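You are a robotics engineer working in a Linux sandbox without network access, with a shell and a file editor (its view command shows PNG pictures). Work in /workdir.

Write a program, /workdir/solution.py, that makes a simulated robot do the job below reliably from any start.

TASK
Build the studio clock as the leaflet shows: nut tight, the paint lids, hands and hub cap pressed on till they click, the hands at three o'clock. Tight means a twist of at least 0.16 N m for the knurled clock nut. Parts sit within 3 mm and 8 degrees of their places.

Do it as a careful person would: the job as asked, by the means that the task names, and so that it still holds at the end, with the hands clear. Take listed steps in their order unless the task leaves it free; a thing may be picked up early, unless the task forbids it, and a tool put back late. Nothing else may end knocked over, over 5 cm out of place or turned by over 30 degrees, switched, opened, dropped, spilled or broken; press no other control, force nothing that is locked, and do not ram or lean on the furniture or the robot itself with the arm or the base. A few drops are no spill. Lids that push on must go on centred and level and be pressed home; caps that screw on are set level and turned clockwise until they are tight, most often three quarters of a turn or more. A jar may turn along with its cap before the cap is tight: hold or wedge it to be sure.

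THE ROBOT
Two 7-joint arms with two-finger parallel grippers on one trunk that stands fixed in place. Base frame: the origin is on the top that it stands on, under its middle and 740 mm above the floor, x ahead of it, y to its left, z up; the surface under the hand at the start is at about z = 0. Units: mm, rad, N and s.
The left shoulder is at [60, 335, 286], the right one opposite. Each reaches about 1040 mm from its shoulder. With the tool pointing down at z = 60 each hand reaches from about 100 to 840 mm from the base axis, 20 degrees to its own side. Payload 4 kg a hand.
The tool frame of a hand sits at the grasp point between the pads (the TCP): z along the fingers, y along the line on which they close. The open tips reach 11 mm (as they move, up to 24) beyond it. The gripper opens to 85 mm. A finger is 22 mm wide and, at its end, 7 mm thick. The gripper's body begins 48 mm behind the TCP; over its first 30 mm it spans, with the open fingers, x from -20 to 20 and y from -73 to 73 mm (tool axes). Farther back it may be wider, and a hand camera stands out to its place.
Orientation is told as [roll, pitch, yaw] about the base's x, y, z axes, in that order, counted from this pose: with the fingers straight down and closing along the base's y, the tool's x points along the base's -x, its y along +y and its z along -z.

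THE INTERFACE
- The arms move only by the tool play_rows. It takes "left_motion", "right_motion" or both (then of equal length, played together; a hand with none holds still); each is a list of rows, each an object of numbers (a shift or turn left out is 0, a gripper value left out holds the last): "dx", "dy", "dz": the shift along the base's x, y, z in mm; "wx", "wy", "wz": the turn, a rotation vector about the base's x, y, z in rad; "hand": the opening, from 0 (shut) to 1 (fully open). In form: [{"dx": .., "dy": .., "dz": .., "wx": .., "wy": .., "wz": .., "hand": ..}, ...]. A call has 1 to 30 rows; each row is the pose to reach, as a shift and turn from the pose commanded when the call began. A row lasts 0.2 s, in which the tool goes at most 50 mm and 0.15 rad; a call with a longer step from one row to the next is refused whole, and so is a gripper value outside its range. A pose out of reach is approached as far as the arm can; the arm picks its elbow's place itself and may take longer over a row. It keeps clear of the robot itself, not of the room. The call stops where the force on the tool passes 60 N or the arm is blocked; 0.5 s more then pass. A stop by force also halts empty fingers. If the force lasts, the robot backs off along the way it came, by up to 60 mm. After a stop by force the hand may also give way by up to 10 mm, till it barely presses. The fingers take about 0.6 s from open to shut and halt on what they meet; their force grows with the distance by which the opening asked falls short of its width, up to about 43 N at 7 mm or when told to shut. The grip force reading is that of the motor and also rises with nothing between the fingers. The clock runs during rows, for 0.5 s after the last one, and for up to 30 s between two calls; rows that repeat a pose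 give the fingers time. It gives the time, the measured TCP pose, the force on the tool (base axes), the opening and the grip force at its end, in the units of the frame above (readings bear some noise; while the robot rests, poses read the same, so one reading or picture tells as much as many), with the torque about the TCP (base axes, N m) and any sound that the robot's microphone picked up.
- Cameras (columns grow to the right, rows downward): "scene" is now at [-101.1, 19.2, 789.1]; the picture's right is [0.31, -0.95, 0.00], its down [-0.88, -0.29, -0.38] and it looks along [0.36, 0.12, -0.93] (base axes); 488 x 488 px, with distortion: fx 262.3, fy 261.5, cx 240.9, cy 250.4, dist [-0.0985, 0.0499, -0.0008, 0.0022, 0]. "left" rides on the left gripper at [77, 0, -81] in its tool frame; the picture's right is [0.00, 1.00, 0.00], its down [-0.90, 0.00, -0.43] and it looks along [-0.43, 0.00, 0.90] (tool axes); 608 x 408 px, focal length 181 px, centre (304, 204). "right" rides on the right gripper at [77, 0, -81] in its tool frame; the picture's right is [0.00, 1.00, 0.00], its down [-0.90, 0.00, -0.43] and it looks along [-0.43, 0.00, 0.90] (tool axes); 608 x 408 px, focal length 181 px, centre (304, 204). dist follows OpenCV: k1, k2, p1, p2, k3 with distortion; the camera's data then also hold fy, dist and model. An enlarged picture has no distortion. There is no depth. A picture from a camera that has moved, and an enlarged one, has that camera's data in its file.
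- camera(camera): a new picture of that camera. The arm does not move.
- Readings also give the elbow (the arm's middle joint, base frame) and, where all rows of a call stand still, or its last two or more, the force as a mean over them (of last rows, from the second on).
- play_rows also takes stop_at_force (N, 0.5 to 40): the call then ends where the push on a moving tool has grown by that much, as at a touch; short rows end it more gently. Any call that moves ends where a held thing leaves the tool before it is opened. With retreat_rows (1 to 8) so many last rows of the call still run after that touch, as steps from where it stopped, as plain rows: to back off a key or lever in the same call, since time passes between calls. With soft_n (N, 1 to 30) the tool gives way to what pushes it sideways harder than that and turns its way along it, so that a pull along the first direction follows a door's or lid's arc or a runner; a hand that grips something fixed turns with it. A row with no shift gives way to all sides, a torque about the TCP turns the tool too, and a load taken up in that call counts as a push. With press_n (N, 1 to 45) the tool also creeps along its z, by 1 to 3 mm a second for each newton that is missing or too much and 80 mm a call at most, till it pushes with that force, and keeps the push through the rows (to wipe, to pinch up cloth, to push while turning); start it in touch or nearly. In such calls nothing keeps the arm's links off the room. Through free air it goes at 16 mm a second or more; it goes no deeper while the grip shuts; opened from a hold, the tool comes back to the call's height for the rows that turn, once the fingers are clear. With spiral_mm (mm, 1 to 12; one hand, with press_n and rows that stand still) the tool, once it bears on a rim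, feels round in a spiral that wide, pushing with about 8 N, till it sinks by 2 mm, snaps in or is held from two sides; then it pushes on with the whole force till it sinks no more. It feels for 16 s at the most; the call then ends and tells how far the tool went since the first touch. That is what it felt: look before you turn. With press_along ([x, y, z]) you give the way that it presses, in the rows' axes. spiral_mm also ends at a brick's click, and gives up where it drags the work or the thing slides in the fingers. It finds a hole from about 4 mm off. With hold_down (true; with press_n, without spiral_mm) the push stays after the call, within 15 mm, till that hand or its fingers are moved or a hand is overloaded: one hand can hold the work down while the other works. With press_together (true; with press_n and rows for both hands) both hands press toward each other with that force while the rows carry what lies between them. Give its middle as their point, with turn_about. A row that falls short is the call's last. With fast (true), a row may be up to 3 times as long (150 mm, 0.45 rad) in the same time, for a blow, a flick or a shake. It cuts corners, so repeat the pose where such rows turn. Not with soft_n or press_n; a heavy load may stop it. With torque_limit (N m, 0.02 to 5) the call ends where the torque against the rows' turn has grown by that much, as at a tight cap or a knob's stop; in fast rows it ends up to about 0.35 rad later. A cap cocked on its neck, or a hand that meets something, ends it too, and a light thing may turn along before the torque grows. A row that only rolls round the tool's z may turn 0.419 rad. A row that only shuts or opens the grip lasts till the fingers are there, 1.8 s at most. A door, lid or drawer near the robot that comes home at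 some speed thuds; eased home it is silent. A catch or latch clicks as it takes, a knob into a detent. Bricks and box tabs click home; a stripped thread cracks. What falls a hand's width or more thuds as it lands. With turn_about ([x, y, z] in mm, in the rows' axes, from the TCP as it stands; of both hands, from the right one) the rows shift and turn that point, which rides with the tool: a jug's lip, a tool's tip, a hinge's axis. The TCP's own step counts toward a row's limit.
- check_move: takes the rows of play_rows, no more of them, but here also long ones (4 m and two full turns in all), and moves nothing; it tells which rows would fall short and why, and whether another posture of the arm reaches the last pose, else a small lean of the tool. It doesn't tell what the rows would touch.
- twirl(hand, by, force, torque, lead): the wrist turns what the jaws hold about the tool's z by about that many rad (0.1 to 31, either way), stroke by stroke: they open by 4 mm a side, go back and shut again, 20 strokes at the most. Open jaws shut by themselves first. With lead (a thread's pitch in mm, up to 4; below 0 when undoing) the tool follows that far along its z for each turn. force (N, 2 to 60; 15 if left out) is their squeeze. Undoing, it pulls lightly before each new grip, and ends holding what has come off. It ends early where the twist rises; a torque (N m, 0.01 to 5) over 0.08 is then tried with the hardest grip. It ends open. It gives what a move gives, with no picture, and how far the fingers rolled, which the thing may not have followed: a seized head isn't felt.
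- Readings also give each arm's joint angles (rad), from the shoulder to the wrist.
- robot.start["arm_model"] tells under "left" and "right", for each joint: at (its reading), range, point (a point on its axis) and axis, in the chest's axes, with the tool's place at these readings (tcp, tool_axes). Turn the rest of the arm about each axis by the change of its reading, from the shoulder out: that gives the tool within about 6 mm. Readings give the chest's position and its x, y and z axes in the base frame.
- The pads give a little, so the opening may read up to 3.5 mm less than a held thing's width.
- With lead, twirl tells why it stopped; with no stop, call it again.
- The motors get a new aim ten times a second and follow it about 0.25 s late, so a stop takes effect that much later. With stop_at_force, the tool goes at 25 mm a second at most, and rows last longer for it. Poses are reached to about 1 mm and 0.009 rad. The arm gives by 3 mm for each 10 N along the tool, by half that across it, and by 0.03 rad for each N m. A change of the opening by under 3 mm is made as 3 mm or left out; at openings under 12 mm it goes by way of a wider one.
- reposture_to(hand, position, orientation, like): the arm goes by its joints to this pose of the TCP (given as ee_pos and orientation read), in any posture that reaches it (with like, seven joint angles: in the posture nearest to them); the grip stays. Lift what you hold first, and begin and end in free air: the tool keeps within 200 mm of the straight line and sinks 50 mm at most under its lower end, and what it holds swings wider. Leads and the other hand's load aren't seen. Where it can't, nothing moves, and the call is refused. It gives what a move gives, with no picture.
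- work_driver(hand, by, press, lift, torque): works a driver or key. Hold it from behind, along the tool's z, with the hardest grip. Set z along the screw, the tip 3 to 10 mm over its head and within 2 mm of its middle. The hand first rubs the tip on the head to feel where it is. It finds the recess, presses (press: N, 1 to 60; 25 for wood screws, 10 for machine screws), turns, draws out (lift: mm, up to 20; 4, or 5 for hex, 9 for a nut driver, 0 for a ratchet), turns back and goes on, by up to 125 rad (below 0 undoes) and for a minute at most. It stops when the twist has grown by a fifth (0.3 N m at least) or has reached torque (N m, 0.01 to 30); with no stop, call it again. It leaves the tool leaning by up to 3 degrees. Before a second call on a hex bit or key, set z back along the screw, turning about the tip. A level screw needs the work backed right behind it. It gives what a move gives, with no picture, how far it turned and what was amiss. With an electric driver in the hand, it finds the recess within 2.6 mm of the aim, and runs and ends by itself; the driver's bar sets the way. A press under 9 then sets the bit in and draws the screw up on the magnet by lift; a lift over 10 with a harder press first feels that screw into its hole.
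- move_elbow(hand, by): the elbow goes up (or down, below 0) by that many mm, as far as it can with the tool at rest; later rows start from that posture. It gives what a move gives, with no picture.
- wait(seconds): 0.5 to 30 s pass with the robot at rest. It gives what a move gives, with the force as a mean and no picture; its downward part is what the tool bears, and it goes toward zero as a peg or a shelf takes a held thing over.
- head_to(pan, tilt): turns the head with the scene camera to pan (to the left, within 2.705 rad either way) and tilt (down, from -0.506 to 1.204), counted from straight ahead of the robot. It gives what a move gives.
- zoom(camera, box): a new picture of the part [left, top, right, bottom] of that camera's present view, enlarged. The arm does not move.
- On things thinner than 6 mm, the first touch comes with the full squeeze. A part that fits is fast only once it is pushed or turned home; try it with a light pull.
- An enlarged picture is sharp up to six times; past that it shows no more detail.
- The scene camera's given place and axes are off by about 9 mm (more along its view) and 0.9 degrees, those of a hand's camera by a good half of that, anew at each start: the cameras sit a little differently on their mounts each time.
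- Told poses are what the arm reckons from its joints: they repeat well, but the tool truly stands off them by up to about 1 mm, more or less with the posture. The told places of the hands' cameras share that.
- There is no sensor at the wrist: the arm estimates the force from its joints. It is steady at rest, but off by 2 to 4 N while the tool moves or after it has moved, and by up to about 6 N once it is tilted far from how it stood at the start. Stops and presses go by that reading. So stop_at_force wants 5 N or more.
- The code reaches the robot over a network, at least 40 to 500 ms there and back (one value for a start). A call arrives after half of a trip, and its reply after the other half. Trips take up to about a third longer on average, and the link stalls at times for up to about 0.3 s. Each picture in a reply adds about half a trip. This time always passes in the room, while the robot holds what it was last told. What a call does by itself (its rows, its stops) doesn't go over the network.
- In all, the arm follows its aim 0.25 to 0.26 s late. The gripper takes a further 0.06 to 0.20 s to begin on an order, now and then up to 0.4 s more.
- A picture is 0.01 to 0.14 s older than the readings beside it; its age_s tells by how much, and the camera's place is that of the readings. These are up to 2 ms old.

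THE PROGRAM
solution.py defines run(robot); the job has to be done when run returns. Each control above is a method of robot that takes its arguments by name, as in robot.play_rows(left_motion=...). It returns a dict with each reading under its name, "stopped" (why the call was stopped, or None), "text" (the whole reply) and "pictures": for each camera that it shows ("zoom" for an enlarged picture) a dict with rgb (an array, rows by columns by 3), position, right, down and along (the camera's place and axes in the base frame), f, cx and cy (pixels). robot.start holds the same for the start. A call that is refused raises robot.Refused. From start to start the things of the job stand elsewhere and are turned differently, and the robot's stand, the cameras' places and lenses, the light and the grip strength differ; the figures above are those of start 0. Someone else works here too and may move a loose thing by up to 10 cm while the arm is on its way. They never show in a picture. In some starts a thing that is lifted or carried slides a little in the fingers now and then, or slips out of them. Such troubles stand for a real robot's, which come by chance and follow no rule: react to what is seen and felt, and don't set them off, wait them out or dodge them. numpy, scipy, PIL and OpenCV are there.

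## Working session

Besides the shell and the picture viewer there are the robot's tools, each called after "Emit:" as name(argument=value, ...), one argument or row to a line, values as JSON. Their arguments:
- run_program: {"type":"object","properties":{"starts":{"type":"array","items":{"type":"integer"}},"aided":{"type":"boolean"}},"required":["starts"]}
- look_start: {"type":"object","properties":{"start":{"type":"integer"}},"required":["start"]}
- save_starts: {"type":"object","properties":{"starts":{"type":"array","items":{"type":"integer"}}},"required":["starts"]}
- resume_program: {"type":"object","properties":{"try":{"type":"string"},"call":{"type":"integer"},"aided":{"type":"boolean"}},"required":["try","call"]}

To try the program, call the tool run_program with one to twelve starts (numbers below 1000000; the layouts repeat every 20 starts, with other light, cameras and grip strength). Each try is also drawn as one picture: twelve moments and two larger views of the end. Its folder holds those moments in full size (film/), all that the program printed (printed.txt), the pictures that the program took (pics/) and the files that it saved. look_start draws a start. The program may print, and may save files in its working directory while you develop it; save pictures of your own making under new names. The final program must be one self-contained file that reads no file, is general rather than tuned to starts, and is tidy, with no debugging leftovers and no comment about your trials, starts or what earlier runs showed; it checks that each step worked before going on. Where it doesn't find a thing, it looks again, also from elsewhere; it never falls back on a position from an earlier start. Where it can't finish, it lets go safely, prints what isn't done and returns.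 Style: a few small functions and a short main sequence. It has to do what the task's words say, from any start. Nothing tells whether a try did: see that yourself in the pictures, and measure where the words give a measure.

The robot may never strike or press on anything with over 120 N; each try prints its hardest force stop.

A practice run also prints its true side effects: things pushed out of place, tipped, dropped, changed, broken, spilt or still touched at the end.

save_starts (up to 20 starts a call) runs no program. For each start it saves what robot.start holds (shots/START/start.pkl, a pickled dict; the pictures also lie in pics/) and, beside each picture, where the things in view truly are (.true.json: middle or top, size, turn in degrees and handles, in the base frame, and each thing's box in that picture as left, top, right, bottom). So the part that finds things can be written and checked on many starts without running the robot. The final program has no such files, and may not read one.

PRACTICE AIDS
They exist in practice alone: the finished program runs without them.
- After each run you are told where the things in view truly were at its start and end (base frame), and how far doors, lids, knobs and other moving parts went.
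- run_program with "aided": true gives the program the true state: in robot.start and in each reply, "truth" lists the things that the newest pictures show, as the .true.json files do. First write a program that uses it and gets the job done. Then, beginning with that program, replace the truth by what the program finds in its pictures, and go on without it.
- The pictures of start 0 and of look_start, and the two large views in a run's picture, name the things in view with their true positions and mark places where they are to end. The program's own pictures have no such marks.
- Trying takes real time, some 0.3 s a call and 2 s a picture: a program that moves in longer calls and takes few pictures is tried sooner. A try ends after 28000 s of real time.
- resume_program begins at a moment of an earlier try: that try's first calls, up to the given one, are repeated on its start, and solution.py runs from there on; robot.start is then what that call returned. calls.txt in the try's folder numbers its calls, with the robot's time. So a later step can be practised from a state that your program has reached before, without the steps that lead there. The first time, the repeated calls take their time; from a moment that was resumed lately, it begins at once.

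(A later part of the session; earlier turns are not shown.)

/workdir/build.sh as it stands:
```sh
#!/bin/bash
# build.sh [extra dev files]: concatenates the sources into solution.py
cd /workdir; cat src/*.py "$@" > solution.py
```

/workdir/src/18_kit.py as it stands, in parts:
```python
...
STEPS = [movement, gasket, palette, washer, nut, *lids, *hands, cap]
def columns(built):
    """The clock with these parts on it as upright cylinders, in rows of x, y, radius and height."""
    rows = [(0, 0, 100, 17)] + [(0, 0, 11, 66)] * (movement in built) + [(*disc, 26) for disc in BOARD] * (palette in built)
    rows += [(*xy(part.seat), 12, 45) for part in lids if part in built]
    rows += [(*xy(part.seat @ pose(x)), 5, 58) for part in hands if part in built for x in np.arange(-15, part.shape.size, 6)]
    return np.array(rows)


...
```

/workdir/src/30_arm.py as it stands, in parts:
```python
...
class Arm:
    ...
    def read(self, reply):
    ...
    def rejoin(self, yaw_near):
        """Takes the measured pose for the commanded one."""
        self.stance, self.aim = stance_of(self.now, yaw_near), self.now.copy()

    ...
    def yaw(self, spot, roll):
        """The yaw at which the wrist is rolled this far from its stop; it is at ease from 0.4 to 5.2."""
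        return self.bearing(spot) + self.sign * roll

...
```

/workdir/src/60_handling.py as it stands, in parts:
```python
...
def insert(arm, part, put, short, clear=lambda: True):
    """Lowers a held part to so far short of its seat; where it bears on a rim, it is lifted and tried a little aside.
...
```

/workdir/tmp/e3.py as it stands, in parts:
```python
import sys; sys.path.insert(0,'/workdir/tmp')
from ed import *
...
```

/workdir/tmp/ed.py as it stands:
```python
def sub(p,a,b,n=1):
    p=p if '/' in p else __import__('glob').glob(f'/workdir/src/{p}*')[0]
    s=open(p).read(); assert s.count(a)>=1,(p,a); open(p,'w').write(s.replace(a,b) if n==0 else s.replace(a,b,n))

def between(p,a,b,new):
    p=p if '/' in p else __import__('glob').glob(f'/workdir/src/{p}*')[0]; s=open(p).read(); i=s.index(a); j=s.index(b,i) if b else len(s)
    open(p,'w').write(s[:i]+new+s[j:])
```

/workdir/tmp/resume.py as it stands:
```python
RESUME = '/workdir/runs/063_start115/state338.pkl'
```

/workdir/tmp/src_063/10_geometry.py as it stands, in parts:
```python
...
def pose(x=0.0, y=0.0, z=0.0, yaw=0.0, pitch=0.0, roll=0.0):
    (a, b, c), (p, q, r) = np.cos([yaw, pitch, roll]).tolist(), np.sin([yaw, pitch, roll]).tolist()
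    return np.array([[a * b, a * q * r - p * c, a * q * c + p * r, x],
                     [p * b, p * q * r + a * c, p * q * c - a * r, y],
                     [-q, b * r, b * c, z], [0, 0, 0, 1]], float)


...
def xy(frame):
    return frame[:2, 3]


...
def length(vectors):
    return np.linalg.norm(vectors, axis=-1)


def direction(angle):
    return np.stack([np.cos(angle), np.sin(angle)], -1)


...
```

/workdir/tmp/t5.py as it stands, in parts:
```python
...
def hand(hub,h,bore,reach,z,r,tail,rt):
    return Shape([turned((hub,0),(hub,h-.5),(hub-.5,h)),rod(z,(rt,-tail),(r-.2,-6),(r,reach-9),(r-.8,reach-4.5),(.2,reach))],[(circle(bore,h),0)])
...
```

```bash
cd /workdir && cat src/50_planning.py src/60_handling.py
```

```text
# ---------------------------------------------------------------- choosing grips

TILTS = (0.0, 0.1, -0.1, 0.2, -0.2, 0.32, -0.32, 0.45)


@dataclass
class Plan:
    cost: float
    arm: Arm
    pick: np.ndarray
    put: np.ndarray
    final: bool = True      # false if the part is only taken to a spare place
    handle: Part = None     # what is gripped, if that is not the part's body


def awkwardness(bench, arm, stance):
    gap = bench.table.clearance(apply(tool(stance), BODY)).min()
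    return arm.strain(stance) + max(0, 25 - gap) / 5


def stance_through(arm, point, z, yaw, tilt):
    """The stance at this height in which the tool's axis runs through a point."""
    spot = point[:2] - direction(yaw) * np.tan(tilt) * (point[2] - z - 11 * abs(np.sin(tilt)))
    return arm.stance_for(tool(stance_at(spot, z, yaw, tilt)))


def grips(part, frame):
    """The turns at which a part can be gripped; a ring that lies on the rail is taken across it."""
    return (0, PI) if part in (gasket, washer) and frame[2, 3] > 12 else part.grips


def pick_stance(arm, part, frame, grip, tilt):
    """The stance for gripping an upright part."""
    ground = frame[2, 3]
    z = ground + (part.tip if ground > 12 or part is movement else max(part.tip, 0.4))
    return stance_through(arm, apply(frame @ pose(yaw=grip), part.middle), z, heading(frame) + grip, tilt)


def footing(bench, part, seen, stance):
    """The share of the ground under the open fingers that something else takes up."""
    reach = part.gape / 2 + np.array([3, 8, 13, 18])
    points = apply(pose(*stance[:2], seen.frame[2, 3] + 4, stance[3]), box((-13, -7, 0, 7, 13), np.r_[reach, -reach], [0]))
    above_strip = stance[2] > 8.5 or seen.frame[2, 3] > 4
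    return 1 - np.mean(seen.view.has(GROUND + " brown" if above_strip else "table", points) * ~bench.over_rail(points))


def crowding(bench, part, stance):
    """How far fingers that are opened for a part come too near to the clock."""
    return max(0, 3 - bench.gap(apply(tool(stance), finger_skin(part.gape + 2))).min())


def pick_cost(bench, arm, part, seen, pick):
    failures = sum(np.all(np.abs(pick - miss) < (4, 4, 4, 0.3, 0.05)) for miss in bench.misses)
    clutter = 0 if part in (palette, stem) else 8 * footing(bench, part, seen, pick) + min(crowding(bench, part, pick), 6)
    return awkwardness(bench, arm, pick) + clutter + failures + (0.5 if arm.parked else 0.1 * abs(pick[3] - arm.stance[3]))


def put_cost(bench, arm, part, put):
    return awkwardness(bench, arm, put) + (crowding(bench, part, put) / 2 if part in lids else 0)


def overhang(grip):
    """The cost of holding the palette by two wells that are far from its heavy end."""
    return 0.6 * (grip - PI) ** 2


def best_put(bench, arm, part, hold, goal, free):
    """The least awkward stance that brings a held part to the goal, with its cost; free leaves its turn open."""
    stances = [arm.stance_for(goal @ pose(yaw=yaw) @ np.linalg.inv(hold)) for yaw in angles(24 if free else 1)]
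    costs = [put_cost(bench, arm, part, stance) for stance in stances]
    return min(costs), stances[np.argmin(costs)]


def plans(bench, arms, part, seen, goal, free, fuss):
    """Ways for one arm to take a part to the goal, the best first; fuss is the cost of tilting the tool."""
    found, turns = [], grips(part, seen.frame)
    for arm in arms:
        for tilt in TILTS[:1] if part is palette else TILTS:
            picks = [pick_stance(arm, part, seen.frame, grip, tilt) for grip in turns]
            costs = [pick_cost(bench, arm, part, seen, pick) + overhang(grip) * (part is palette)
                     for pick, grip in zip(picks, turns)]
            for index in np.argsort(costs)[:7 if part is palette else 2]:
                if costs[index] < 12:
                    hold = np.linalg.inv(tool(picks[index])) @ seen.frame
                    cost, put = best_put(bench, arm, part, hold, goal, free)
                    found.append(Plan(costs[index] + cost + fuss * abs(put[4]), arm, picks[index], put))
    return sorted(found, key=lambda plan: plan.cost)


def stance_over(bench, part):
    """The arm, and its stance in the air, with which to work on a part that is at its seat."""
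    def cost(arm, stance):
        change = 0.3 * abs(stance[3] - arm.stance[3]) if arm is bench.arm else 1
        return awkwardness(bench, arm, stance) + part.fuss * abs(stance[4]) + change

    seat = bench.seat(part)
    yaws = heading(seat) + np.array(part.grips) if part.keyed else bench.arm.stance[3] + angles(24)
    options = [(arm, arm.stance_for(tool(stance_at(xy(seat), CARRY - 8, yaw, tilt))))
               for arm in bench.arms for yaw in yaws for tilt in (TILTS[:1] if part is nut else TILTS)]
    return min(options, key=lambda option: cost(*option))


def spare_place(bench, near, room):
    """A place on the table with this much room around it that both arms reach with ease."""
    spots = box(np.arange(130, 460, 15), np.arange(-300, 301, 15), [0])
    costs = 3 * outside(bench.room(spots), room, np.inf) + length(spots[:, :2] - xy(near)) / 10
    for arm in bench.arms:
        costs += outside(length(spots[:, :2] - arm.shoulder), 270, 660)
    return pose(*spots[costs.argmin()])


def relays(bench, part, arms):
    """Ways to take a part to a spare place, with the cost of fitting it from there."""
    if part in (gasket, washer, palette):
        return []
    seen = bench.seen[part]
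    spare = spare_place(bench, seen.frame, part.shape.size + 35)
    stops = [Sighting(1, spare @ pose(yaw=yaw), seen.view) for yaw in angles(4 if part.keyed else 1)]
    onward = [plan.cost for stop in stops
              for plan in plans(bench, bench.arms, part, stop, bench.seat(part), not part.keyed, part.fuss)]
    found = plans(bench, arms, part, seen, spare, True, 1)
    if part is movement:
        found += [replace(plan, cost=plan.cost + 2, handle=stem) for plan in plans(bench, arms, stem, seen, spare, True, 1)]
    return [replace(plan, cost=plan.cost + min(onward, default=99) + 1, final=False) for plan in found]


def first_in_reach(bench, options):
    for plan in sorted(options, key=lambda plan: plan.cost)[:16]:
        arm = bench.use(plan.arm)
        arm.limber()
        if arm.reaches(*arm.route(arm.stance, plan.pick), plan.pick, *arm.route(plan.pick, plan.put), plan.put):
            return plan
    return None


def choose(bench, part, arms):
    """The best plan that one of these arms can carry out, by way of a spare place if that is easier."""
    direct = plans(bench, arms, part, bench.seen[part], bench.seat(part), not part.keyed, part.fuss)
    easy = [plan for plan in direct if plan.cost < 2.5][:6]
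    plan = first_in_reach(bench, easy) or first_in_reach(bench, direct[len(easy):][:10] + relays(bench, part, arms))
    if plan is None:
        raise Trouble(f"no arm reaches the {part.name}")
    return plan


def tipped_picks(bench, part, frame):
    """Ways to grip a part that leans or lies, as (cost, arm, stance, turn about the closing line toward upright)."""
    axis, found = frame[:3, 2], []
    yaws = heading(frame) + np.array(part.grips) if part.keyed else np.arctan2(axis[1], axis[0]) + angles(4)
    for arm, yaw, tilt, aside in itertools.product(bench.arms, yaws, np.linspace(-1, 1, 11), (0, 5, -5)):
        point = apply(frame, part.middle) + aside * np.r_[direction(yaw), 0]
        pick = stance_through(arm, point, max(part.shape.foot(frame), 0) + 0.6, yaw, tilt)
        skew = abs(axis[:2] @ direction(yaw + PI / 2))
        turn = np.clip(np.arctan2(axis[:2] @ direction(yaw), axis[2]), -1.4, 1.4)
        x, _, z = apply(np.linalg.inv(tool(pick)) @ frame, part.shape.centre)
        cost = (pick_cost(bench, arm, part, bench.seen[part], pick) + 0.6 * outside(x, -6, 6) + 0.6 * outside(z, 0, 22)
                + 0.5 * abs(tilt) + 1.5 * lean(frame) + abs(aside) / 20)
        found.append((cost + 30 * skew + 5 * outside(tilt - turn, -0.55, 1.0) - 1.5 * abs(turn), arm, pick, turn))
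        found.append((cost + 30 * skew * (1 - skew) + 3, arm, pick, 0))
    return sorted(found, key=lambda option: option[0])


def choose_righting(bench, part, frame):
    """The best plan for taking a part that leans or lies to a spare place, turning it toward upright on the way."""
    spare, options = spare_place(bench, frame, 85), []
    for cost, arm, pick, turn in tipped_picks(bench, part, frame)[:12]:
        hold, puts = np.linalg.inv(tool(pick)) @ frame, []
        for yaw in angles(12):
            goal = part.shape.resting(tool(stance_at((0, 0), 0, yaw, pick[4] - turn)) @ hold, xy(spare), 0)
            put = arm.stance_for(goal @ np.linalg.inv(hold))
            body = apply(tool(put), BODY)
            cramped = outside(bench.room(body), 15, np.inf) @ (body[:, 2] < 55) / 30
            effort = awkwardness(bench, arm, put) + cramped + 0.1 * abs(put[3] - pick[3])
            puts.append(Plan(cost + effort, arm, pick, put, final=False))
        options += sorted(puts, key=lambda plan: plan.cost)[:3]
    plan = first_in_reach(bench, options)
    if plan is None:
        raise Trouble(f"no arm can stand the {part.name} up")
    return plan


def cramping(bench, frames):
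    """For each of these poses of the clock, how short of room the palette would be."""
    board = np.vstack([circle(113, 0, count=24), box((-110, -135, -160, -185), (-75, -45, -15, 15, 45, 70, 90), [0])])
    return np.maximum(0, 14 - bench.room(np.array([apply(frame, board) for frame in frames]), clock=False)).sum(1) / 10


def best_shift(bench, spot):
    """A short shift of the clock that takes it away from a spot and into nothing else."""
    shifts = np.c_[25 * direction(angles(12)), np.zeros(12)]
    costs = cramping(bench, [pose(*shift) @ bench.clock for shift in shifts]) - bench.gap((*spot, 0) - shifts) / 2
    return shifts[costs.argmin()]


def best_clock_pose(bench):
    """A pose for the back, near its present one, that leaves room for the palette and is well in reach."""
    shifts = np.vstack([[0, 0], 20 * direction(angles(8)), 40 * direction(angles(12))])
    frames = np.array([pose(*xy(bench.clock) + shift, 0, heading(bench.clock) + turn)
                       for shift in shifts for turn in angles(36)])
    source = bench.seen[palette].frame
    lifter = min(bench.arms, key=lambda arm: length(xy(source) - arm.shoulder))

    def strains(frame):
        return np.array([lifter.strain(pick_stance(lifter, palette, frame, grip, 0)) for grip in palette.grips])

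    def cost(frame):
        reach = min(outside(length(xy(frame) - arm.shoulder), 245, 690) for arm in bench.arms)
        changed = length(xy(frame) - xy(bench.clock)) / 40 + 0.3 * abs(wrap(heading(frame) - heading(bench.clock)))
        return reach / 8 + changed + min(lifting + strains(frame)) + 0.3 * abs(wrap(heading(frame) - heading(source)))

    lifting = strains(source) + overhang(np.array(palette.grips))
    cramped = cramping(bench, frames)
    return frames[min(np.flatnonzero(cramped < cramped.min() + 4), key=lambda index: cramped[index] + cost(frames[index]))]


# ---------------------------------------------------------------- taking and bringing

def refind(bench, arm, part):
    """Looks for a part near where it was last seen."""
    last = bench.seen[part].frame
    for radius in (part.shape.size + 60, 400):
        view = bench.masked(arm.look(last[:3, 3], radius))
        found = likeliest(sightings(view, part, last[2, 3], last), last)
        if found and found.score > 0.4 and length(xy(found.frame) - xy(last)) < 135:
            grounds = bench.grounds(part, found.frame)
            found.frame = at_level(view, found.frame, np.clip(found.frame[2, 3], min(grounds), max(grounds)))
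            if not part.keyed:
                found.frame = pose(*found.frame[:3, 3], heading(last))
            bench.seen[part] = found
            return True
    return False


def measure(bench, arm, part):
    """The pose of a part under the hand, from the sighting from above and a close picture."""
    seen = bench.seen[part]
    views = [seen.view, arm.look(apply(seen.frame, (0, 0, 6)), part.shape.size + 8)]
    close, share = locate(views[1], part.shape, seen.frame, 6, 0.04 * part.keyed, rise=4)
    z, grounds = crossing(views, [seen.frame[:3, 3], close[:3, 3]])[2], bench.grounds(part, seen.frame)
    share -= wrong_end(views[1], part, close)
    if part.leans and share - stray(z, grounds) < 0.65:
        frame, score = tumbled(views, part, seen.frame, grounds)
        lead = 0.2 if part in lids and not bench.wary else -0.1
        if score > max(0.4, share + lead) and lean(frame) > 0.7 * part.leans[0]:
            return frame
    if share < (0.25 if part in lids else 0.4):
        if bench.wary:
            bench.doubt(part)
        raise Trouble(f"the {part.name} is not where it was")
    ground = min(grounds, key=lambda ground: abs(ground - z))
    return at_level(views[1], close, np.clip(z, ground - 1.3, ground + 1.3))


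def look_down(bench, arm, part, plan):
    """Finds a part afresh from nearly straight above, or with all of the palette in view, and else from another side."""
    def cost(stance):
        halfway = (apply(tool(stance), LENS)[:2] + middle) / 2
        off_centre = reaches[0] - length(stance[:2] - middle)
        return (awkwardness(bench, arm, stance) + 0.4 * abs(stance[3] - plan.pick[3]) + off_centre / 50
                + max(0, 20 - from_posts(halfway)) / 5)

    middle, reaches = xy(bench.seen[part].frame), (20, 0) if part is palette else (80, 50, 20)
    yaws = plan.pick[3] + wrap(angles(12))
    stances = [stance_at(middle + reach * direction(yaw), CARRY, yaw) for yaw in yaws for reach in reaches]
    for _ in range(2):
        arm.travel(min(stances, key=cost), opening=85)
        if refind(bench, arm, part):
            return True
        stances = [stance for stance in stances if length(apply(tool(stance), LENS) - apply(arm.now, LENS)) > 45]
    return False


def approach(bench, part):
    """Finds the part afresh from above with the arm that is to take it; gives that arm's plan."""
    plan = choose(bench, part, bench.arms)
    for looks in range(4):
        arm = plan.arm
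        if not arm.calibrated:
            bench.calibrate(arm, bench.landmark(arm))
        if part is palette:
            bench.sight_shaft(arm)
        before = bench.seen[part].frame
        if not look_down(bench, arm, part, plan):
            bench.doubt(part)
            raise Trouble(f"the {part.name} is not where it was")
        stayed = length(xy(bench.seen[part].frame) - xy(before)) < 20
        plan = choose(bench, part, [arm] if stayed and looks else bench.arms)
        if stayed and plan.arm is arm:
            return plan
    raise Trouble(f"the {part.name} does not stay in its place")


def close_on(bench, arm, part, pick, frame):
    """Lowers the open fingers around a part that lies in this pose, and grips it."""
    bench.misses.append(pick)
    if arm.lower(pick) > (5 if lean(frame) > 0.1 else 1.5):
        raise Trouble(f"the fingers found no room beside the {part.name}")
    for _ in range(3):
        arm.grip(part.squeeze)
        if holds(arm, part, 2.5):
            break
    else:
        raise Trouble(f"the {part.name} is not between the fingers")
    bench.misses.pop()
    arm.load, arm.source = np.linalg.inv(arm.now) @ frame, pick
    arm.load[1, 3] -= apply(arm.load, part.shape.centre)[1]


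def take(bench, part, plan):
    """Measures a part from close by and grips it; gives the plan for carrying it."""
    arm, handle = plan.arm, plan.handle or part
    arm.travel(raised(plan.pick, 45 if part is movement else 32), opening=handle.gape + 5 * (part is not palette))
    frame = measure(bench, arm, part)
    if lean(frame) > 0.1:
        plan = choose_righting(bench, part, frame)
        plan.arm.travel(at_height(plan.pick, CARRY), opening=part.gape + 5)
        close_on(bench, plan.arm, part, plan.pick, frame)
        return plan
    bench.seen[part].frame = frame
    grip = min(grips(handle, frame), key=lambda grip: abs(wrap(heading(frame) + grip - plan.pick[3])))
    pick = pick_stance(arm, handle, frame, grip, plan.pick[4])
    arm.go(at_height(pick, arm.stance[2]))
    close_on(bench, arm, handle, pick, frame)
    return plan


def holds(arm, part, slack=3.5):
    return abs(arm.opening - part.width) < slack


def check_hold(arm, part):
    """The pose of a held part in the tool's frame, as the camera shows it."""
    expected, shape = arm.now @ arm.load, squeezed_gasket(arm.opening) if part is gasket else part.shape
    view = arm.look(apply(expected, (0, 0, 6)), shape.size + 8)
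    loose = {"rise": 3, "tip": 0.05} if part is palette else {}
    frame, share = locate(view, shape, expected, 3, 0.15 * part.keyed, **loose)
    slid, slid_share = locate_held(view, shape, expected, arm.now, 0.25 * (part in (movement, palette)))
    sunk, tipped = expected[2, 3] - slid[2, 3], lean(np.linalg.inv(expected) @ slid)
    if sunk > 1.7 and slid_share > share - 0.1 or tipped > 0.06 and slid_share > share + 0.1:
        frame, share = slid, slid_share
    if share < 0.3 or not holds(arm, part):
        raise Trouble(f"the {part.name} has slipped in the fingers")
    return np.linalg.inv(arm.now) @ frame


def still_holds(arm, part):
    """The soft gasket does not show in the fingers' opening, so it is looked for."""
    held = arm.now @ arm.load
    return fit(arm.look(held[:3, 3], 30), part.marks[:1], held) > 0.4 if part is gasket else holds(arm, part)


def hover(bench, arm, part):
    """Brings a held part above its seat; gives the stance that would seat it."""
    for _ in range(4):
        _, put = best_put(bench, arm, part, arm.load, bench.seat(part), not part.keyed)
        arm.travel(raised(put, 76 - part.seat[2, 3] - min(part.tip, 0)))
        arm.load = check_hold(arm, part)
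        held = arm.now @ arm.load
        if part is not palette:
            bench.sight_clock(arm, [apply(held, points) for points in part.shape.solids or [part.shape.points]])
        seat = bench.seat(part)
        shift = seat[:3, 3] - held[:3, 3]
        turn = wrap(heading(seat) - heading(held)) * part.keyed
        if length(shift[:2]) < 6 and abs(turn) < 0.2 and lean(held) < 0.04:
            return stance_of(pose(*seat[:3, 3], turn) @ pose(*-held[:3, 3]) @ arm.now, arm.stance[3])
    raise Trouble(f"the {part.name} does not stay over its seat")


def set_down(bench, arm, part, put):
    """Stands a held part on the ground below a stance."""
    put = at_height(put, max(put[2], -1))
    arm.travel(raised(put, 15))
    arm.lower(put, 7)
    frame = arm.now @ arm.load
    spot = apply(frame, part.shape.centre)
    ground = min(bench.grounds(part, frame), key=lambda ground: abs(ground - part.shape.foot(frame)))
    bench.seen[part].frame = pose(*spot[:2], ground, heading(frame))
    let_go(arm, part)


def let_go(arm, part):
    arm.load = None
    arm.grip(part.gape)
    arm.go(at_height(arm.stance, CARRY))


def insert(arm, part, put, short, clear=lambda: True):
    """Lowers a held part to so far short of its seat; where it bears on a rim, it is lifted and tried a little aside.

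    Gives the stance that seats it."""
    for offset in np.vstack([[0, 0], 0.9 * direction(angles(5) * 2), 1.7 * direction(angles(7) * 3)]):
        aim = stance_at(put[:2] + offset, *put[2:])
        arm.go(at_height(aim, arm.stance[2]), dwell=3)
        if arm.lower(raised(aim, short)) < 1.8 and clear():
            return aim
        arm.go(at_height(aim, arm.height() + 5))
    raise Trouble(f"the {part.name} does not go in")


def offset(bench, arm, part):
    """How far a part is shifted and turned from its place, as the empty hand's camera shows it."""
    if part is palette:
        arm.go(stance_at(xy(bench.clock), CARRY, *arm.stance[3:]))
    bench.sight_clock(arm)
    seat = bench.seat(part)
    view = bench.masked(arm.look(apply(seat, (0, 0, 6)), part.shape.size + 8), bench.built[STEPS.index(part) + 1:])
    frame, share = locate(view, SUNK_MOVEMENT if part is movement else part.shape, seat, 5, 0.3 * part.keyed)
    return length(xy(frame) - xy(seat)) if share > 0.25 else np.inf, wrap(heading(frame) - heading(seat)) * part.keyed


def sits(bench, arm, part):
    shift, turn = offset(bench, arm, part)
    return shift < (2.6 if part in (movement, *hands, cap) else 1.6) and abs(turn) < (0.125 if part in hands else 0.09)
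```

```bash
cd /workdir && cat src/70_fitting.py; cat dev/trace.py dev/drop.py; cat rs.sh lg.sh tr.sh
```

```text
# ---------------------------------------------------------------- fitting the parts

def place_movement(bench, arm, part, put):
    arm.lower(insert(arm, part, put, 7), 6)


def place_gasket(bench, arm, part, put):
    """The gasket is tight on the thread; it is started in the grip."""
    insert(arm, part, put, 25)
    arm.press(14, rows=5)
    arm.ease()


def place_palette(bench, arm, part, put):
    """The palette hides the clock and tips in the fingers where it bears on something, so it is watched on the way down."""
    def level():
        return lean(np.linalg.inv(arm.load) @ check_hold(arm, part)) < 0.016

    for short in (39, 17, 4):
        put = insert(arm, part, put, short, level)
    arm.lower(put, 6)


def place_washer(bench, arm, part, put):
    """The finger tips reach below the washer, so it slides the last bit by itself."""
    insert(arm, part, put, 4.5)


def place_nut(bench, arm, part, put):
    """Sets the nut on the thread and gives it a first turn."""
    insert(arm, part, put, 7)
    arm.press(6, rows=4)
    bench.wound = 0.0
    wind(bench, arm, PI)


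def place_snap(bench, arm, part, put):
    """Lids and cap are first pressed in the grip; a hand only lightly, for its hub turns when the pads slide on it."""
    insert(arm, part, put, 2)
    for force in [7] if part in hands else [17, 25]:
        if not arm.clicked:
            arm.press(force)
    arm.ease()


def come_over(bench, part, opening):
    """Holds the empty hand above a part that is at its seat."""
    arm, stance = stance_over(bench, part)
    bench.use(arm).limber()
    arm.travel(stance, opening=part.gape)
    bench.sight_clock(arm)
    yaw, tilt = stance[3:]
    spot = xy(bench.seat(part)) - 8 * np.sign(tilt) * direction(yaw)
    arm.go(stance_at(spot, *stance[2:]), opening=opening, dwell=4)
    return arm


def tamp(bench, part, top, opening, home):
    """Presses on a part's top with the finger tips, ever harder, till it is home."""
    arm = come_over(bench, part, opening)
    above = arm.stance
    arm.lower(at_height(above, top))
    for force in (22, 30, 37, 45, 45):
        arm.press(force, rows=10)
        if done := home(arm):
            break
    arm.ease()
    arm.grip(opening + 12)
    arm.go(above)
    arm.grip(40)
    if not done:
        raise Trouble(f"the {part.name} does not go home")


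def push_gasket(bench, part):
    tamp(bench, part, 33, 14, lambda arm: arm.height() < 23.5)


def clicked(bench):
    return any(arm.clicked for arm in bench.arms)


def push_snap(bench, part):
    if not clicked(bench):
        top = bench.seat(part)[2, 3] + (25 if part in lids else 14)
        tamp(bench, part, top, {hour_hand: 9.5, minute_hand: 8}.get(part, 0), lambda arm: arm.clicked)


def coax(bench, part, shift=(0, 0, 0), turn=0.0):
    """Grips a part that is on the shaft, and shifts or turns it with whatever it is fast to."""
    arm = come_over(bench, part, part.gape)
    pick = stance_through(arm, apply(bench.seat(part), part.middle), part.seat[2, 3] + 2.5, *arm.stance[3:])
    pick[3] -= turn
    arm.go(at_height(pick, arm.stance[2]))
    if arm.lower(pick) < 1.5:
        arm.grip(0)
        arm.move(pick + (*shift, turn, 0), step=4, dwell=3, stop_at_force=20)
    let_go(arm, part)


def make_room(bench, part):
    """Slides the clock away from a part that lies too close to it for the fingers."""
    topmost = [other for other in (nut, *hands) if other in bench.built][-1]
    shift = best_shift(bench, xy(bench.seen[part].frame))
    coax(bench, topmost, shift)
    bench.clock = pose(*shift) @ bench.clock
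    bench.find_clock()


def set_hand(bench, part):
    """Sets a hand right by its hub while it still turns on the shaft, and then presses it home."""
    for _ in range(3):
        shift, turn = offset(bench, bench.arm, part)
        if clicked(bench) or abs(turn) < 0.04 or shift > 2:
            break
        coax(bench, part, turn=-turn)
    push_snap(bench, part)


def stroke_end(arm):
    """The yaw at which a clockwise stroke of the wrist ends."""
    return min(arm.yaw(arm.stance, roll) for roll in (0.45, 0.45 + 1.5 * PI))


def wind(bench, arm, angle, **options):
    """Turns the gripped nut clockwise by this angle, or as far as the wrist goes."""
    before = arm.stance[3]
    arm.roll_to(max(before - angle, min(stroke_end(arm), before)), dwell=2, **options)
    bench.wound += before - arm.stance[3]


def wind_home(bench, arm):
    """Turns the nut in small steps through the rest of a stroke; tells whether it got tight.

    The torque's reading is rough. Surer signs are that the whole clock turns along or that the fingers ride up on the nut's
    corners; either takes 0.2 N m. The last steps are made while pressing the clock down, which gives some margin."""
    narrowest = arm.opening
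    bench.sight_clock(arm, turn=0.25)
    while arm.stance[3] > stroke_end(arm) + 0.5:
        before, narrowest = heading(bench.clock), min(narrowest, arm.opening)
        wind(bench, arm, 0.2)
        bench.sight_clock(arm, turn=0.2)
        if wrap(before - heading(bench.clock)) > 0.07 or arm.opening > narrowest + 0.9:
            for _ in range(2):
                wind(bench, arm, 0.17, press_n=6)
                bench.sight_clock(arm, turn=0.2)
            arm.ease()
            return True
    return False


def tighten(bench, part):
    """Turns the nut down stroke by stroke: briskly along the free thread, then with care till it is tight."""
    arm = come_over(bench, part, part.gape)
    middle = arm.stance[:2]
    for _ in range(12):
        arm.roll_to(stroke_end(arm) + 1.5 * PI)
        if arm.lower(stance_at(middle, 34, arm.stance[3])) > 2:
            raise Trouble("the fingers found no room beside the nut")
        arm.grip(0)
        if not holds(arm, part):
            raise Trouble("the nut is not between the fingers")
        if bench.wound < FREE_THREAD:
            wind(bench, arm, FREE_THREAD - bench.wound, torque_limit=0.55)
        if wind_home(bench, arm):
            let_go(arm, part)
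            bench.find_clock()
            return come_over(bench, part, part.gape)
        arm.grip(part.gape)
    raise Trouble("the nut does not tighten")


def plan_turn(bench, goal):
    """The easiest way for an arm to take the back by its movement toward a goal."""
    turn = np.clip(wrap(heading(goal) - heading(bench.clock)), -1.7, 1.7)
    change = pose(*xy(goal), 0, heading(bench.clock) + turn) @ np.linalg.inv(bench.clock)
    options = []
    for arm, grip, tilt in itertools.product(bench.arms, movement.grips, TILTS):
        pick = pick_stance(arm, movement, bench.seat(movement), grip, tilt)
        put = stance_of(change @ tool(pick), pick[3])
        options.append(Plan(arm.strain(pick) + arm.strain(put) + 5 * abs(tilt) + arm.parked / 2, arm, pick, put))
    return min(options, key=lambda plan: plan.cost)


def face_clock(bench):
    """Turns the back by its movement so that the palette will have room."""
    goal = best_clock_pose(bench)
    for _ in range(4):
        if abs(wrap(heading(goal) - heading(bench.clock))) < 0.1 and length(xy(goal) - xy(bench.clock)) < 8:
            return
        plan, before = plan_turn(bench, goal), bench.clock
        arm = bench.use(plan.arm)
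        arm.limber()
        arm.travel(at_height(plan.pick, 70), opening=movement.gape)
        bench.sight_clock(arm)
        if length(xy(bench.clock) - xy(before)) > 10:
            goal = best_clock_pose(bench)
            continue
        pick = stance_of(bench.clock @ np.linalg.inv(before) @ tool(plan.pick), plan.pick[3])
        arm.go(at_height(pick, 70))
        if arm.lower(raised(pick, 1)) < 2:
            arm.grip(0)
            held = np.linalg.inv(arm.now) @ bench.clock
            arm.move(at_height(plan.put, arm.stance[2]), step=10, dwell=2)
            bench.clock = pose(*xy(arm.now @ held), 0, heading(arm.now @ held))
        let_go(arm, movement)
        bench.sight_clock(arm)


PLACE = {movement: place_movement, gasket: place_gasket, palette: place_palette, washer: place_washer, nut: place_nut}
SECURE = {gasket: push_gasket, nut: tighten} | dict.fromkeys([*lids, cap], push_snap) | dict.fromkeys(hands, set_hand)


# ---------------------------------------------------------------- the job

def bring(bench, part):
    """Takes a part to its seat, or to a spare place from which it is easier to fit."""
    if part is palette:
        face_clock(bench)
    plan = approach(bench, part)
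    if nut in bench.built and bench.seen[part].frame[2, 3] < 20 and crowding(bench, part, plan.pick) > 3:
        make_room(bench, part)
        return
    plan = take(bench, part, plan)
    arm = plan.arm
    if not plan.final:
        set_down(bench, arm, part, raised(plan.put, -1))
        return
    PLACE.get(part, place_snap)(bench, arm, part, hover(bench, arm, part))
    del bench.seen[part]
    bench.placed = part
    let_go(arm, part)


def look_for(bench, part):
    """Finds a part that was lost from sight, at its seat or on the table."""
    bench.find_clock()
    arm, stance = stance_over(bench, part)
    bench.use(arm).limber()
    arm.travel(at_height(stance, CARRY), opening=85)
    if sits(bench, arm, part):
        bench.placed = part
        return
    bench.survey()
    if part not in bench.seen:
        raise Trouble(f"the {part.name} is nowhere to be seen")


def attempt(bench, part):
    if part not in bench.seen:
        look_for(bench, part)
    for _ in range(6):
        if bench.placed is not part:
            bring(bench, part)
    if bench.placed is part and part in SECURE:
        SECURE[part](bench, part)
    if bench.placed is not part or not sits(bench, bench.arm, part):
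        raise Trouble(f"the {part.name} does not sit in its place")
    bench.built.append(part)


def recover(bench, part):
    """Empties the hand safely after a try that failed."""
    arm, bench.placed = bench.arm, None
    if arm.load is not None and still_holds(arm, part):
        set_down(bench, arm, part, arm.source)
        bench.find_clock()
        return
    if arm.load is not None:
        bench.seen.pop(part, None)
    if arm.stance[2] < 70:
        arm.grip(max(arm.opening + 4, part.gape) if arm.opening < 60 else arm.opening)
    arm.load = None
    arm.move(at_height(arm.stance, max(arm.stance[2], CARRY)))


def mount(bench, part, tries=6):
    """Fits one part; after a mishap it looks where the part has got to and tries again."""
    for arm in bench.arms:
        arm.clicked = False
    for failures in range(tries):
        bench.wary = failures > 0
        try:
            attempt(bench, part)
            break
        except (Trouble, bench.robot.Refused):
            with suppress(Trouble, bench.robot.Refused):
                recover(bench, part)
            if failures + 1 == tries:
                raise
    if part in (movement, palette, lids[-1]):
        bench.sight_shaft(bench.arm)


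def prepare(bench):
    """Finds the back, calibrates the hands' cameras on it and looks the table over."""
    for arm in bench.arms:
        arm.go(at_height(arm.stance, 310))
    bench.find_back()
    for arm in bench.arms:
        if length(xy(bench.clock) - arm.shoulder) < 790:
            bench.calibrate(arm, back)
    bench.survey()


def inspect(bench):
    """Looks the finished clock over; gives the parts that have left their places."""
    bench.arm.grip(85)
    return [part for part in (*hands, cap) if not sits(bench, bench.arm, part)]


def withdraw(bench):
    """Opens the hands and takes them clear of the work."""
    for arm in sorted(bench.arms, key=lambda arm: arm is not bench.arm):
        with suppress(Trouble, bench.robot.Refused):
            if arm.load is not None:
                arm.lower(at_height(arm.stance, 0))
                arm.grip(min(arm.opening + 9, 85))
            arm.park()


def run(robot):
    bench = Bench(robot)
    try:
        prepare(bench)
        for part in STEPS:
            mount(bench, part)
        for part in inspect(bench):
            print(f"The {part.name} does not seem to be in its place.")
    except Exception as trouble:
        print(f"Stopped: {trouble}. Not fitted:", ", ".join(part.name for part in STEPS if part not in bench.built))
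    withdraw(bench)


# ======== development tracing (not part of the final program)
import PIL.Image, functools, time, pickle, traceback
np.set_printoptions(precision=2, suppress=True, linewidth=200)
_log = open('log.txt', 'w'); _n = [0]; _depth = [0]; _calls = [0]; _B = [None]
def fmt(a): return np.array2string(np.asarray(a, float), precision=2, suppress_small=True, separator=' ').replace('  ', ' ').replace('  ', ' ')
def pf(T): return 'None' if T is None else fmt(np.r_[T[:3, 3], np.degrees(heading(T)), np.degrees(lean(T))])
def LOG(*a): print(' ' * _depth[0], *a, file=_log, flush=True)
def shot(view, shape, frame, tag):
    im = np.clip(view.rgb, 0, 255).astype(np.uint8).copy()
    pts, n, pix, found = edges(view, shape, frame, 2.5); p = view.project(apply(frame, pts))
    for q, e, f in zip(p, pix, found):
        cv2.circle(im, (int(q[0] * 16), int(q[1] * 16)), 20, (0, 255, 255) if f and length(q - e) < 1.3 else (255, 0, 0), -1, cv2.LINE_AA, 4)
    _n[0] += 1; cv2.putText(im, tag, (4, 400), 0, .7, (255, 255, 0), 2); PIL.Image.fromarray(im).save(f'v{_n[0]:03d}.jpg', quality=85); return _n[0]
_locate = locate
def locate(view, shape, guess, *a, **k):
    import sys
    who = sys._getframe(1).f_code.co_name; f, s = _locate(view, shape, guess, *a, **k)
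    if who not in ('sightings', 'tumbled'): LOG(f'loc {who} v{shot(view, shape, f, who)} s{s:.2f}', pf(f), 'd', fmt(f[:3, 3] - guess[:3, 3]), f'{np.degrees(wrap(heading(f) - heading(guess))):.1f}')
    return f, s
def _wrap(name, show=None, owner=None):
    f = getattr(owner, name) if owner else globals()[name]
    @functools.wraps(f)
    def g(*a, **k):
        tag = ' '.join(x.name if isinstance(x, Part) else x.side if isinstance(x, Arm) else '' for x in a).strip()
        if not show: LOG(f'{name} {tag} #{_calls[0]} t{max(A.reply["time_s"] for A in _B[0].arms):.0f}')
        _depth[0] += 1
        try: r = f(*a, **k)
        except Trouble as e:
            if not getattr(e, 'told', 0): e.told = 1; LOG('!! TROUBLE', e); print(f'#{_calls[0]}', str(e).replace('the ', '').replace('was stopped: stopped in', '')[:60])
            raise
        except Exception as e:
            if not getattr(e, 'told', 0): e.told = 1; LOG('!! CRASH', traceback.format_exc()); print('CRASH', repr(e)[:200])
            raise
        finally: _depth[0] -= 1
        if show:
            t = show(a, r)
            if t: LOG(name, t)
        return r
    setattr(owner, name, g) if owner else globals().__setitem__(name, g)
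def _snd(A): return ' | '.join(l[:200].replace('the force on the tool changed by as much as was asked', 'touch').split('; the commanded')[0] for l in A.reply['text'].split('\n') if not l.startswith(('time_s', 'left_', 'right_', 'chest', 'head', 'truth')) and 'joints allow' not in l)
def _st(A): return f"{fmt(stance_of(A.now, A.stance[3]))} F{fmt(A.reply[A.side + '_contact_force'])} o{A.opening} {_snd(A)}"
_wrap('offset', lambda a, r: fmt(r) if a[2] in hands else '')
for n in 'make_room mount bring look_for recover take hover set_down face_clock insert tamp tighten'.split(): _wrap(n)
for n in 'survey calibrate sight_shaft find_clock'.split(): _wrap(n, owner=Bench)
_wrap('choose', lambda a, r: f'{r.cost:.1f} {r.arm.side} {fmt(r.pick)} {fmt(r.put)} final {r.final} {"STEM" if r.handle else ""}')
_wrap('choose_righting', lambda a, r: f'{r.cost:.1f} {r.arm.side} {fmt(r.pick)} {fmt(r.put)}'); _wrap('tumbled', lambda a, r: f'v{shot(a[0][1], a[1].shape, r[0], "tumbled")} v{shot(a[0][0], a[1].shape, r[0], "tumbled")} {r[1]:.2f} {fmt(r[0][:3, 3])} axis {fmt(r[0][:3, 2])}')
_wrap('refind', lambda a, r: f'{r} {a[0].seen[a[2]].score:.2f} {pf(a[0].seen[a[2]].frame)}')
_wrap('crossing', lambda a, r: fmt(r) if _depth[0] < 9 and __import__('sys')._getframe(2).f_code.co_name == 'measure' else ''); _wrap('best_clock_pose', lambda a, r: pf(a[0].clock) + ' -> ' + pf(r)); _wrap('wind', lambda a, r: f'{a[2]:.2f} twist {a[1].twist:.2f} wound {_B[0].wound:.1f} o{a[1].opening}')
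_wrap('calibrate', lambda a, r: f'{fmt(r[0][:3, 3])} {pf(r[1])} {r[2]:.2f}')
_wrap('lower', lambda a, r: f'{r:.1f} ' + _st(a[0]), Arm); _wrap('press', lambda a, r: f'{a[1]} {r} ' + _st(a[0]), Arm)
_wrap('grip', lambda a, r: f'{a[1]:.0f} -> {_st(a[0])}', Arm)
_wrap('move', lambda a, r: f'{r[:14] if r else r} {_st(a[0])} q{fmt(a[0].joints)}' if (r and 'as was asked' not in r) or 'heard' in _snd(a[0]) else '', Arm)
_wrap('reaches', lambda a, r: '' if r else 'NO ' + _last[0]['text'][:300], Arm); _wrap('swing', lambda a, r: f'{a[0].side} {fmt(a[1])}', Arm)
_wrap('survey', lambda a, r: ' '.join(f'{p.name.split()[0]} {s.score:.2f}{fmt(xy(s.frame).round())}' for p, s in a[0].seen.items()) + f' wall {a[0].table.wall}', Bench)
_wrap('sight_shaft', lambda a, r: fmt(a[0].shaft), Bench)
_wrap('seek_clock', lambda a, r: f'{r} {pf(a[0].clock)}', Bench)
_read = Arm.read
def _rd(self, reply): self.reply, self.twist = reply, reply[self.side + '_torque'][2]; return _read(self, reply)
Arm.read = _rd
_last = [None]; _Bench = Bench.__init__
def _init(self, robot): _Bench(self, robot); _B[0] = self
Bench.__init__ = _init
class _Robot:
    def __init__(self, robot): self.r = robot; self.n = 0; self.start = robot.start; self.Refused = robot.Refused
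    def __getattr__(self, name):
        def g(**k):
            _calls[0] += 1; _last[0] = getattr(self.r, name)(**k); return _last[0]
        return g
def _dump(B):
    def vw(v): return dict(png=cv2.imencode('.png', v.rgb.astype(np.uint8))[1], d={k: x for k, x in v.__dict__.items() if k in ('focal', 'middle', 'told', 'camera', 'blockers')})
    views = {id(s.view): vw(s.view) for s in B.seen.values() if s.view is not None}
    D = dict(arms=[{k: x for k, x in A.__dict__.items() if k not in ('robot', 'reply')} for A in B.arms], views=views,
             seen={p.name: (s.score, s.frame, id(s.view)) for p, s in B.seen.items()}, built=[p.name for p in B.built], table=B.table.__dict__,
             rest={k: x for k, x in B.__dict__.items() if k not in ('robot', 'arms', 'seen', 'built', 'table', 'doubts', 'arm', 'placed')}, calls=_calls[0], arm=B.arms.index(B.arm))
    pickle.dump(D, open(f'state{_calls[0]}.pkl', 'wb'))
def _load(B, path):
    D = pickle.load(open(path, 'rb')); P = {p.name: p for p in STEPS}; V = {}
    for k, v in D['views'].items():
        V[k] = View.__new__(View); V[k].__dict__.update(v['d'], blurs={}, rgb=cv2.imdecode(v['png'], 1).astype(np.float32))
    for A, d in zip(B.arms, D['arms']): A.__dict__.update(d)
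    B.__dict__.update(D['rest']); B.seen = {P[n]: Sighting(s, f, V.get(v)) for n, (s, f, v) in D['seen'].items()}; B.built = [P[n] for n in D['built']]
    B.table = Table.__new__(Table); B.table.__dict__.update(D['table']); _calls[0] = D['calls']; B.arm = B.arms[D.get('arm', 0)]
_mount = mount
def mount(B, part):
    if part not in B.built: _dump(B); return _mount(B, part)
_locate_held = locate_held
def locate_held(view, shape, guess, hand, *a):
    f, s = _locate_held(view, shape, guess, hand, *a); R = hand[:3, :3].T
    pickle.dump(dict(png=cv2.imencode('.png', view.rgb.astype(np.uint8))[1], d={k: x for k, x in view.__dict__.items() if k in ('focal', 'middle', 'told', 'camera', 'blockers')},
                     guess=guess, hand=hand, part=STEPS[len(_B[0].built)].name), open(f'hold{_calls[0]}.pkl', 'wb'))
    LOG(f'held v{shot(view, shape, f, "held")} s{s:.2f}', fmt(R @ (f[:3, 3] - guess[:3, 3])), fmt(R @ Rotation.from_matrix(f[:3, :3] @ guess[:3, :3].T).as_rotvec())); return f, s
_wrap('sits', lambda a, r: str(r)); _wrap('stance_over', lambda a, r: f'{r[0].side} {fmt(r[1])}')
_prepare = prepare
def prepare(B): _load(B, RESUME) if 'RESUME' in globals() else _prepare(B)
_run = run
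def run(robot):
    t = time.process_time()
    try: _run(_Robot(robot))
    except Exception as e: LOG(traceback.format_exc()); print('CRASH', ''.join(traceback.format_exception(e)[-1 if isinstance(e, Trouble) else -3:])[-400:])
    print('built', len(_B[0].built), f'cpu {time.process_time() - t:.0f}')

# ======== drop experiment
import random
_truth = {}
_look = Arm.look
def _lk(self, *a, **k):
    v = _look(self, *a, **k)
    t = _last[0].get('truth') or []
    for th in (t.values() if isinstance(t, dict) else t):
        for x in (th if isinstance(th, list) else [th]):
            if isinstance(x, dict): _truth[x.get('name')] = (_calls[0], x.get('centre'), x.get('tilt'), x.get('foot_top_z'))
    return v
Arm.look = _lk
_dropped = set(); _hover = hover; _rng = random.Random()
DROP = lambda part: 0.5 if part in lids else 0.7 if part is cap else 0.25 if part in (nut, movement, *hands) else 0
def hover(B, A, part):
    if not _dropped: _rng.seed(int(B.clock[0, 3] * 1000)); _dropped.add(None)
    if part not in _dropped and _rng.random() < DROP(part):
        _dropped.add(part)
        _, put = best_put(B, A, part, A.load, B.seat(part), not part.keyed)
        way = A.line(A.route(A.stance, raised(put, 52)), 40, 0.125)
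        k = _rng.randrange(2, max(3, len(way) - 1))
        A.go(*way[:max(k - 3, 2)]) if k > 5 else None
        rest = way[max(k - 3, 2):k + 2] if k > 5 else way[:k + 2]
        rows = [A.row(s) for s in rest]; rows[max(len(rows) - 4, min(2, len(rows) - 1))]['hand'] = (A.opening + 7) / 85
        A.play(rows); A.rejoin(rest[-1][3]); A.grip(0) if A.stance[2] > 70 else None
        LOG('DROP', part.name, fmt(A.stance)); raise Trouble('drop')
    _dropped.add(part)
    return _hover(B, A, part)
_m5 = mount
def _tr(part): return [(n, v) for n, v in _truth.items() if n and part.name.split()[0].replace('hour', 'short').replace('minute', 'long') in n.split()]
def mount(B, part):
    try: _m5(B, part)
    except Trouble as e:
        LOG('GAVE UP', part.name, _tr(part), pf(B.clock)); print('GAVE UP', part.name)
        if part not in lids: raise
        B.built.append(part); B.seen.pop(part, None)
_lf = look_for
def look_for(B, part):
    try: _lf(B, part)
    finally: LOG('TRUTH', _tr(part))
_print = print
def print(*a, **k):
    if 'file' in k or str(a[0]).startswith(('GAVE', 'built', 'CRASH', 'Stopped', 'The ')): _print(*a, **k)
#!/bin/bash
# rs.sh RUN CALL : builds solution.py to resume from runs/RUN/stateCALL.pkl
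cd /workdir; echo "RESUME = '/workdir/runs/$1/state$2.pkl'" > tmp/resume.py; shift; shift; ./build.sh dev/trace.py tmp/resume.py "$@"
#!/bin/bash
# lg.sh RUN [from pattern] [max lines]: the log of a run from the first match on
cd /workdir; sed -n "/${2:-mount}/,\$p" runs/$1/log.txt | grep -v "^ *\(File\|try\|~\|raise\|swing\|Trace\)" | sed 's/; the commanded pose is now the measured one//; s/\. /  /g; s/  */ /g' | cut -c1-${4:-190} | head -${3:-200}
#!/bin/bash
# tr.sh RUN [before] [after] [width]: the log around each trouble
cd /workdir; grep -v "^ *\(File\|try\|~\|raise\|swing\|Trace\)" runs/$1/log.txt | grep -v "loc seek_clock.* s0.[012]" | sed 's/\. /  /g; s/  */ /g' | grep -B${2:-6} -A${3:-3} "TROUBLE" | cut -c1-${4:-170}
```

```bash
cd /workdir && python3 - <<'E'
import sys; sys.path.insert(0,'/workdir/tmp')
from ed import *
sub('18', """    rows += [(*xy(part.seat @ pose(x)), 5, 58) for part in hands if part in built for x in np.arange(-15, part.shape.size, 6)]
""", """    rows += [(*xy(part.seat @ pose(x)), 5, 58) for part in hands if part in built for x in range(-15, int(part.shape.size), 6)]
""") if False else sub('18', """    rows += [(*xy(part.seat @ pose(x)), 5, 58) for part in hands if part in built for x in np.arange(-15, part.shape.size, 6)]
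""", """    for hand in [part for part in hands if part in built]:
        rows += [(*xy(hand.seat @ pose(x)), 5, 58) for x in np.arange(-15, hand.shape.size, 6)]
""")
E
./build.sh; python3 tmp/lint.py; ls runs | tail -40; ./lg.sh 068_start132 "mount hub cap" 60; cat tmp/x115b.py
```

```text
long search 25
long spot 25
place_movement unused locals {'bench'}
place_gasket unused locals {'bench'}
place_palette unused locals {'bench'}
place_washer unused locals {'bench'}
place_snap unused locals {'bench'}
1867 lines
060_start91
060_start93
061_start83
062_start93
063_start102
063_start103
063_start105
063_start107
063_start112
063_start114
063_start115
063_start116
063_start117
063_start118
063_start119
063_start133
064_start116
065_start115
066_start105
067_start115
068_start120
068_start121
068_start122
068_start123
068_start124
068_start126
068_start127
068_start129
068_start132
068_start135
068_start136
068_start138
069_start0
069_start1
069_start11
069_start14
069_start17
069_start2
069_start5
069_start8
 mount hub cap #677 t1371
 bring hub cap #677 t1371
 take hub cap #677 t1371
 choose 6.8 right [467.08 -42.34 1.78 -0 0 ] [200.53 126.35 62.15 -1.52 0 ] final True 
 refind True 0.86 [457.73 -40.06 4.17 0 0 ]
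 choose 0.2 right [457.73 -40.06 5.87 -1.57 0 ] [200.53 126.35 62.15 -1.52 0 ] final True 
 loc measure v194 s0.83 [458.33 -40.46 6.92 0 0 ] d [ 0.6 -0.4 2.75] 0.0
 crossing [458.1 -40.04 7.64]
 lower -0.1 [458.2 -39.9 9.26 -1.57 -0 ] F[-0.7 0.2 0.7] o26.4 
 grip 0 -> [458.3 -39.8 9.46 -1.57 -0 ] F[-0.5 0.2 0.6] o13.2 
 hover right hub cap #687 t1394
 move stopped in row [329.45 35.98 89.35 -1.55 -0.01] F[-0.8 -0.6 -1 ] o0.0 stopped in row 10 (right hand): the held thing left the tool q[ 0.57 0.65 -0.56 1.74 0.43 0.88 0.27]
 !! TROUBLE the right arm was stopped: stopped in row 10 (right hand): the held thing left the tool
 recover hub cap #689 t1399
 look_for hub cap #690 t1400
 find_clock #690 t1400
 loc seek_clock v195 s0.74 [ 201.66 125.79 -0.44 -116.73 0 ] d [ 0.5 -0.48 -0.39] 0.2
 loc seek_clock v196 s0.74 [ 201.95 125.56 -0.17 -116.73 0 ] d [ 2.61 1.4 -0.17] 13.3
 seek_clock True [ 201.66 125.79 -0.44 -116.73 0 ]
 stance_over left [201.03 125.87 82 1.57 0 ]
 loc sight_clock v197 s0.87 [ 201.88 125.41 0.57 -116.93 0.25] d [ 0.22 -0.39 1.01] -0.2
 loc offset v198 s0.59 [ 201.26 119.53 61.07 -116.93 0 ] d [ 0.01 -5.96 0 ] 0.0
 sits False
 survey #699 t1425
 survey hub 0.42[286 52.] wall 720.0
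 bring hub cap #719 t1455
 take hub cap #719 t1455
 choose 2.0 right [286.49 52.38 1.58 -0.52 0 ] [201.25 125.49 62.77 -1.52 0 ] final True 
 refind True 0.54 [284.73 57.65 0 0 0 ]
 choose 3.3 right [284.73 57.65 1.7 -1.05 0 ] [201.25 125.49 62.77 -1.52 0 ] final True 
 loc measure v199 s0.17 [291.51 53.94 -0.52 0 0 ] d [ 6.78 -3.71 -0.52] 0.0
 crossing [286.51 58.6 9.93]
 tumbled v200 v201 0.25 [292.57 63.16 15.2 ] axis [-0.82 -0.58 0 ]
 !! TROUBLE the hub cap is not where it was
 recover hub cap #728 t1479
 grip 30 -> [284.99 57.81 33.57 -1.05 -0 ] F[-0.2 -0.1 -1 ] o29.5 
 look_for hub cap #730 t1485
 find_clock #730 t1485
 loc seek_clock v202 s0.76 [ 201.72 125.54 0.22 -116.73 0 ] d [-0.15 0.13 -0.35] 0.2
 loc seek_clock v203 s0.74 [ 201.73 125.43 -0.01 -116.79 0 ] d [-1.71 0.9 -0.01] 13.2
 seek_clock True [ 201.72 125.54 0.22 -116.73 0 ]
 stance_over left [201.1 125.62 82 1.57 0 ]
 loc sight_clock v204 s0.87 [ 201.8 125.73 0.56 -116.92 0.25] d [0.07 0.19 0.33] -0.2
 loc offset v205 s0.51 [ 201.12 119.68 61.06 -116.92 0 ] d [-0.05 -6.13 0 ] 0.0
 sits False
 survey #739 t1509
 survey hub 0.46[285 374.] wall 720.0
 bring hub cap #759 t1540
 take hub cap #759 t1540
 choose 7.4 left [284.44 373.92 1.6 3.14 -0.1 ] [201.1 126.02 62.76 1.89 -0.1 ] final True 
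 refind True 0.45 [283.15 379.27 0 0 0 ]
 choose 8.3 left [282.93 379.22 1.7 3.4 -0.1 ] [201.1 126.02 62.76 1.89 -0.1 ] final True 
 loc measure v206 s0.15 [282.65 379.17 -0.05 0 0 ] d [-0.5 -0.1 -0.05] 0.0
 crossing [283.14 379.28 0.73]
 tumbled v207 v208 0.15 [281.58 375.87 -1.18] axis [ 0.03 -0.04 1 ]
 !! TROUBLE the hub cap is not where it was
 recover hub cap #770 t1570
 grip 30 -> [282.8 379.44 33.5 3.4 -0.1 ] F[ 2.7 -0.4 3.9] o29.5 
 look_for hub cap #772 t1575
 find_clock #772 t1575
_prep2 = prepare
def prepare(B):
    _prep2(B)
    A = B.arms[1]; A.read(B.robot.start); A.rejoin(-1.26); B.arm = A; A.parked = False
    B.seen.pop(lids[1])
STEPS_ALL = STEPS
_mount3 = mount
def mount(B, part):
    if len(B.built) > 8: raise Trouble('enough')
    _mount3(B, part)
```

```bash
cd /workdir && cat > dev/mid.py <<'E'

# ======== resume in the middle of a part: the arms are read afresh, the part counts as lost
_prep2 = prepare
def prepare(B):
    _prep2(B)
    for A in B.arms:
        A.read(B.robot.start); A.rejoin(A.yaw(A.now[:3, 3], 2.8)); A.load = None
        A.parked = length(xy(A.now) - A.shoulder - 420 * direction(1.2 * A.sign)) < 20
    B.arm = min(B.arms, key=lambda A: A.parked)
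    B.seen.pop(STEPS[len(B.built)], None)
E
./rs.sh 068_start132 677 dev/mid.py; sed -n 685,692p runs/068_start132/calls.txt | cut -c1-150
```

```text
685 1390.3 s play_rows
686 1393.2 s play_rows
687 1394.5 s play_rows
688 1397.3 s play_rows
689 1398.6 s play_rows
690 1399.7 s play_rows
691 1404.6 s play_rows
692 1407.8 s reposture_to
```

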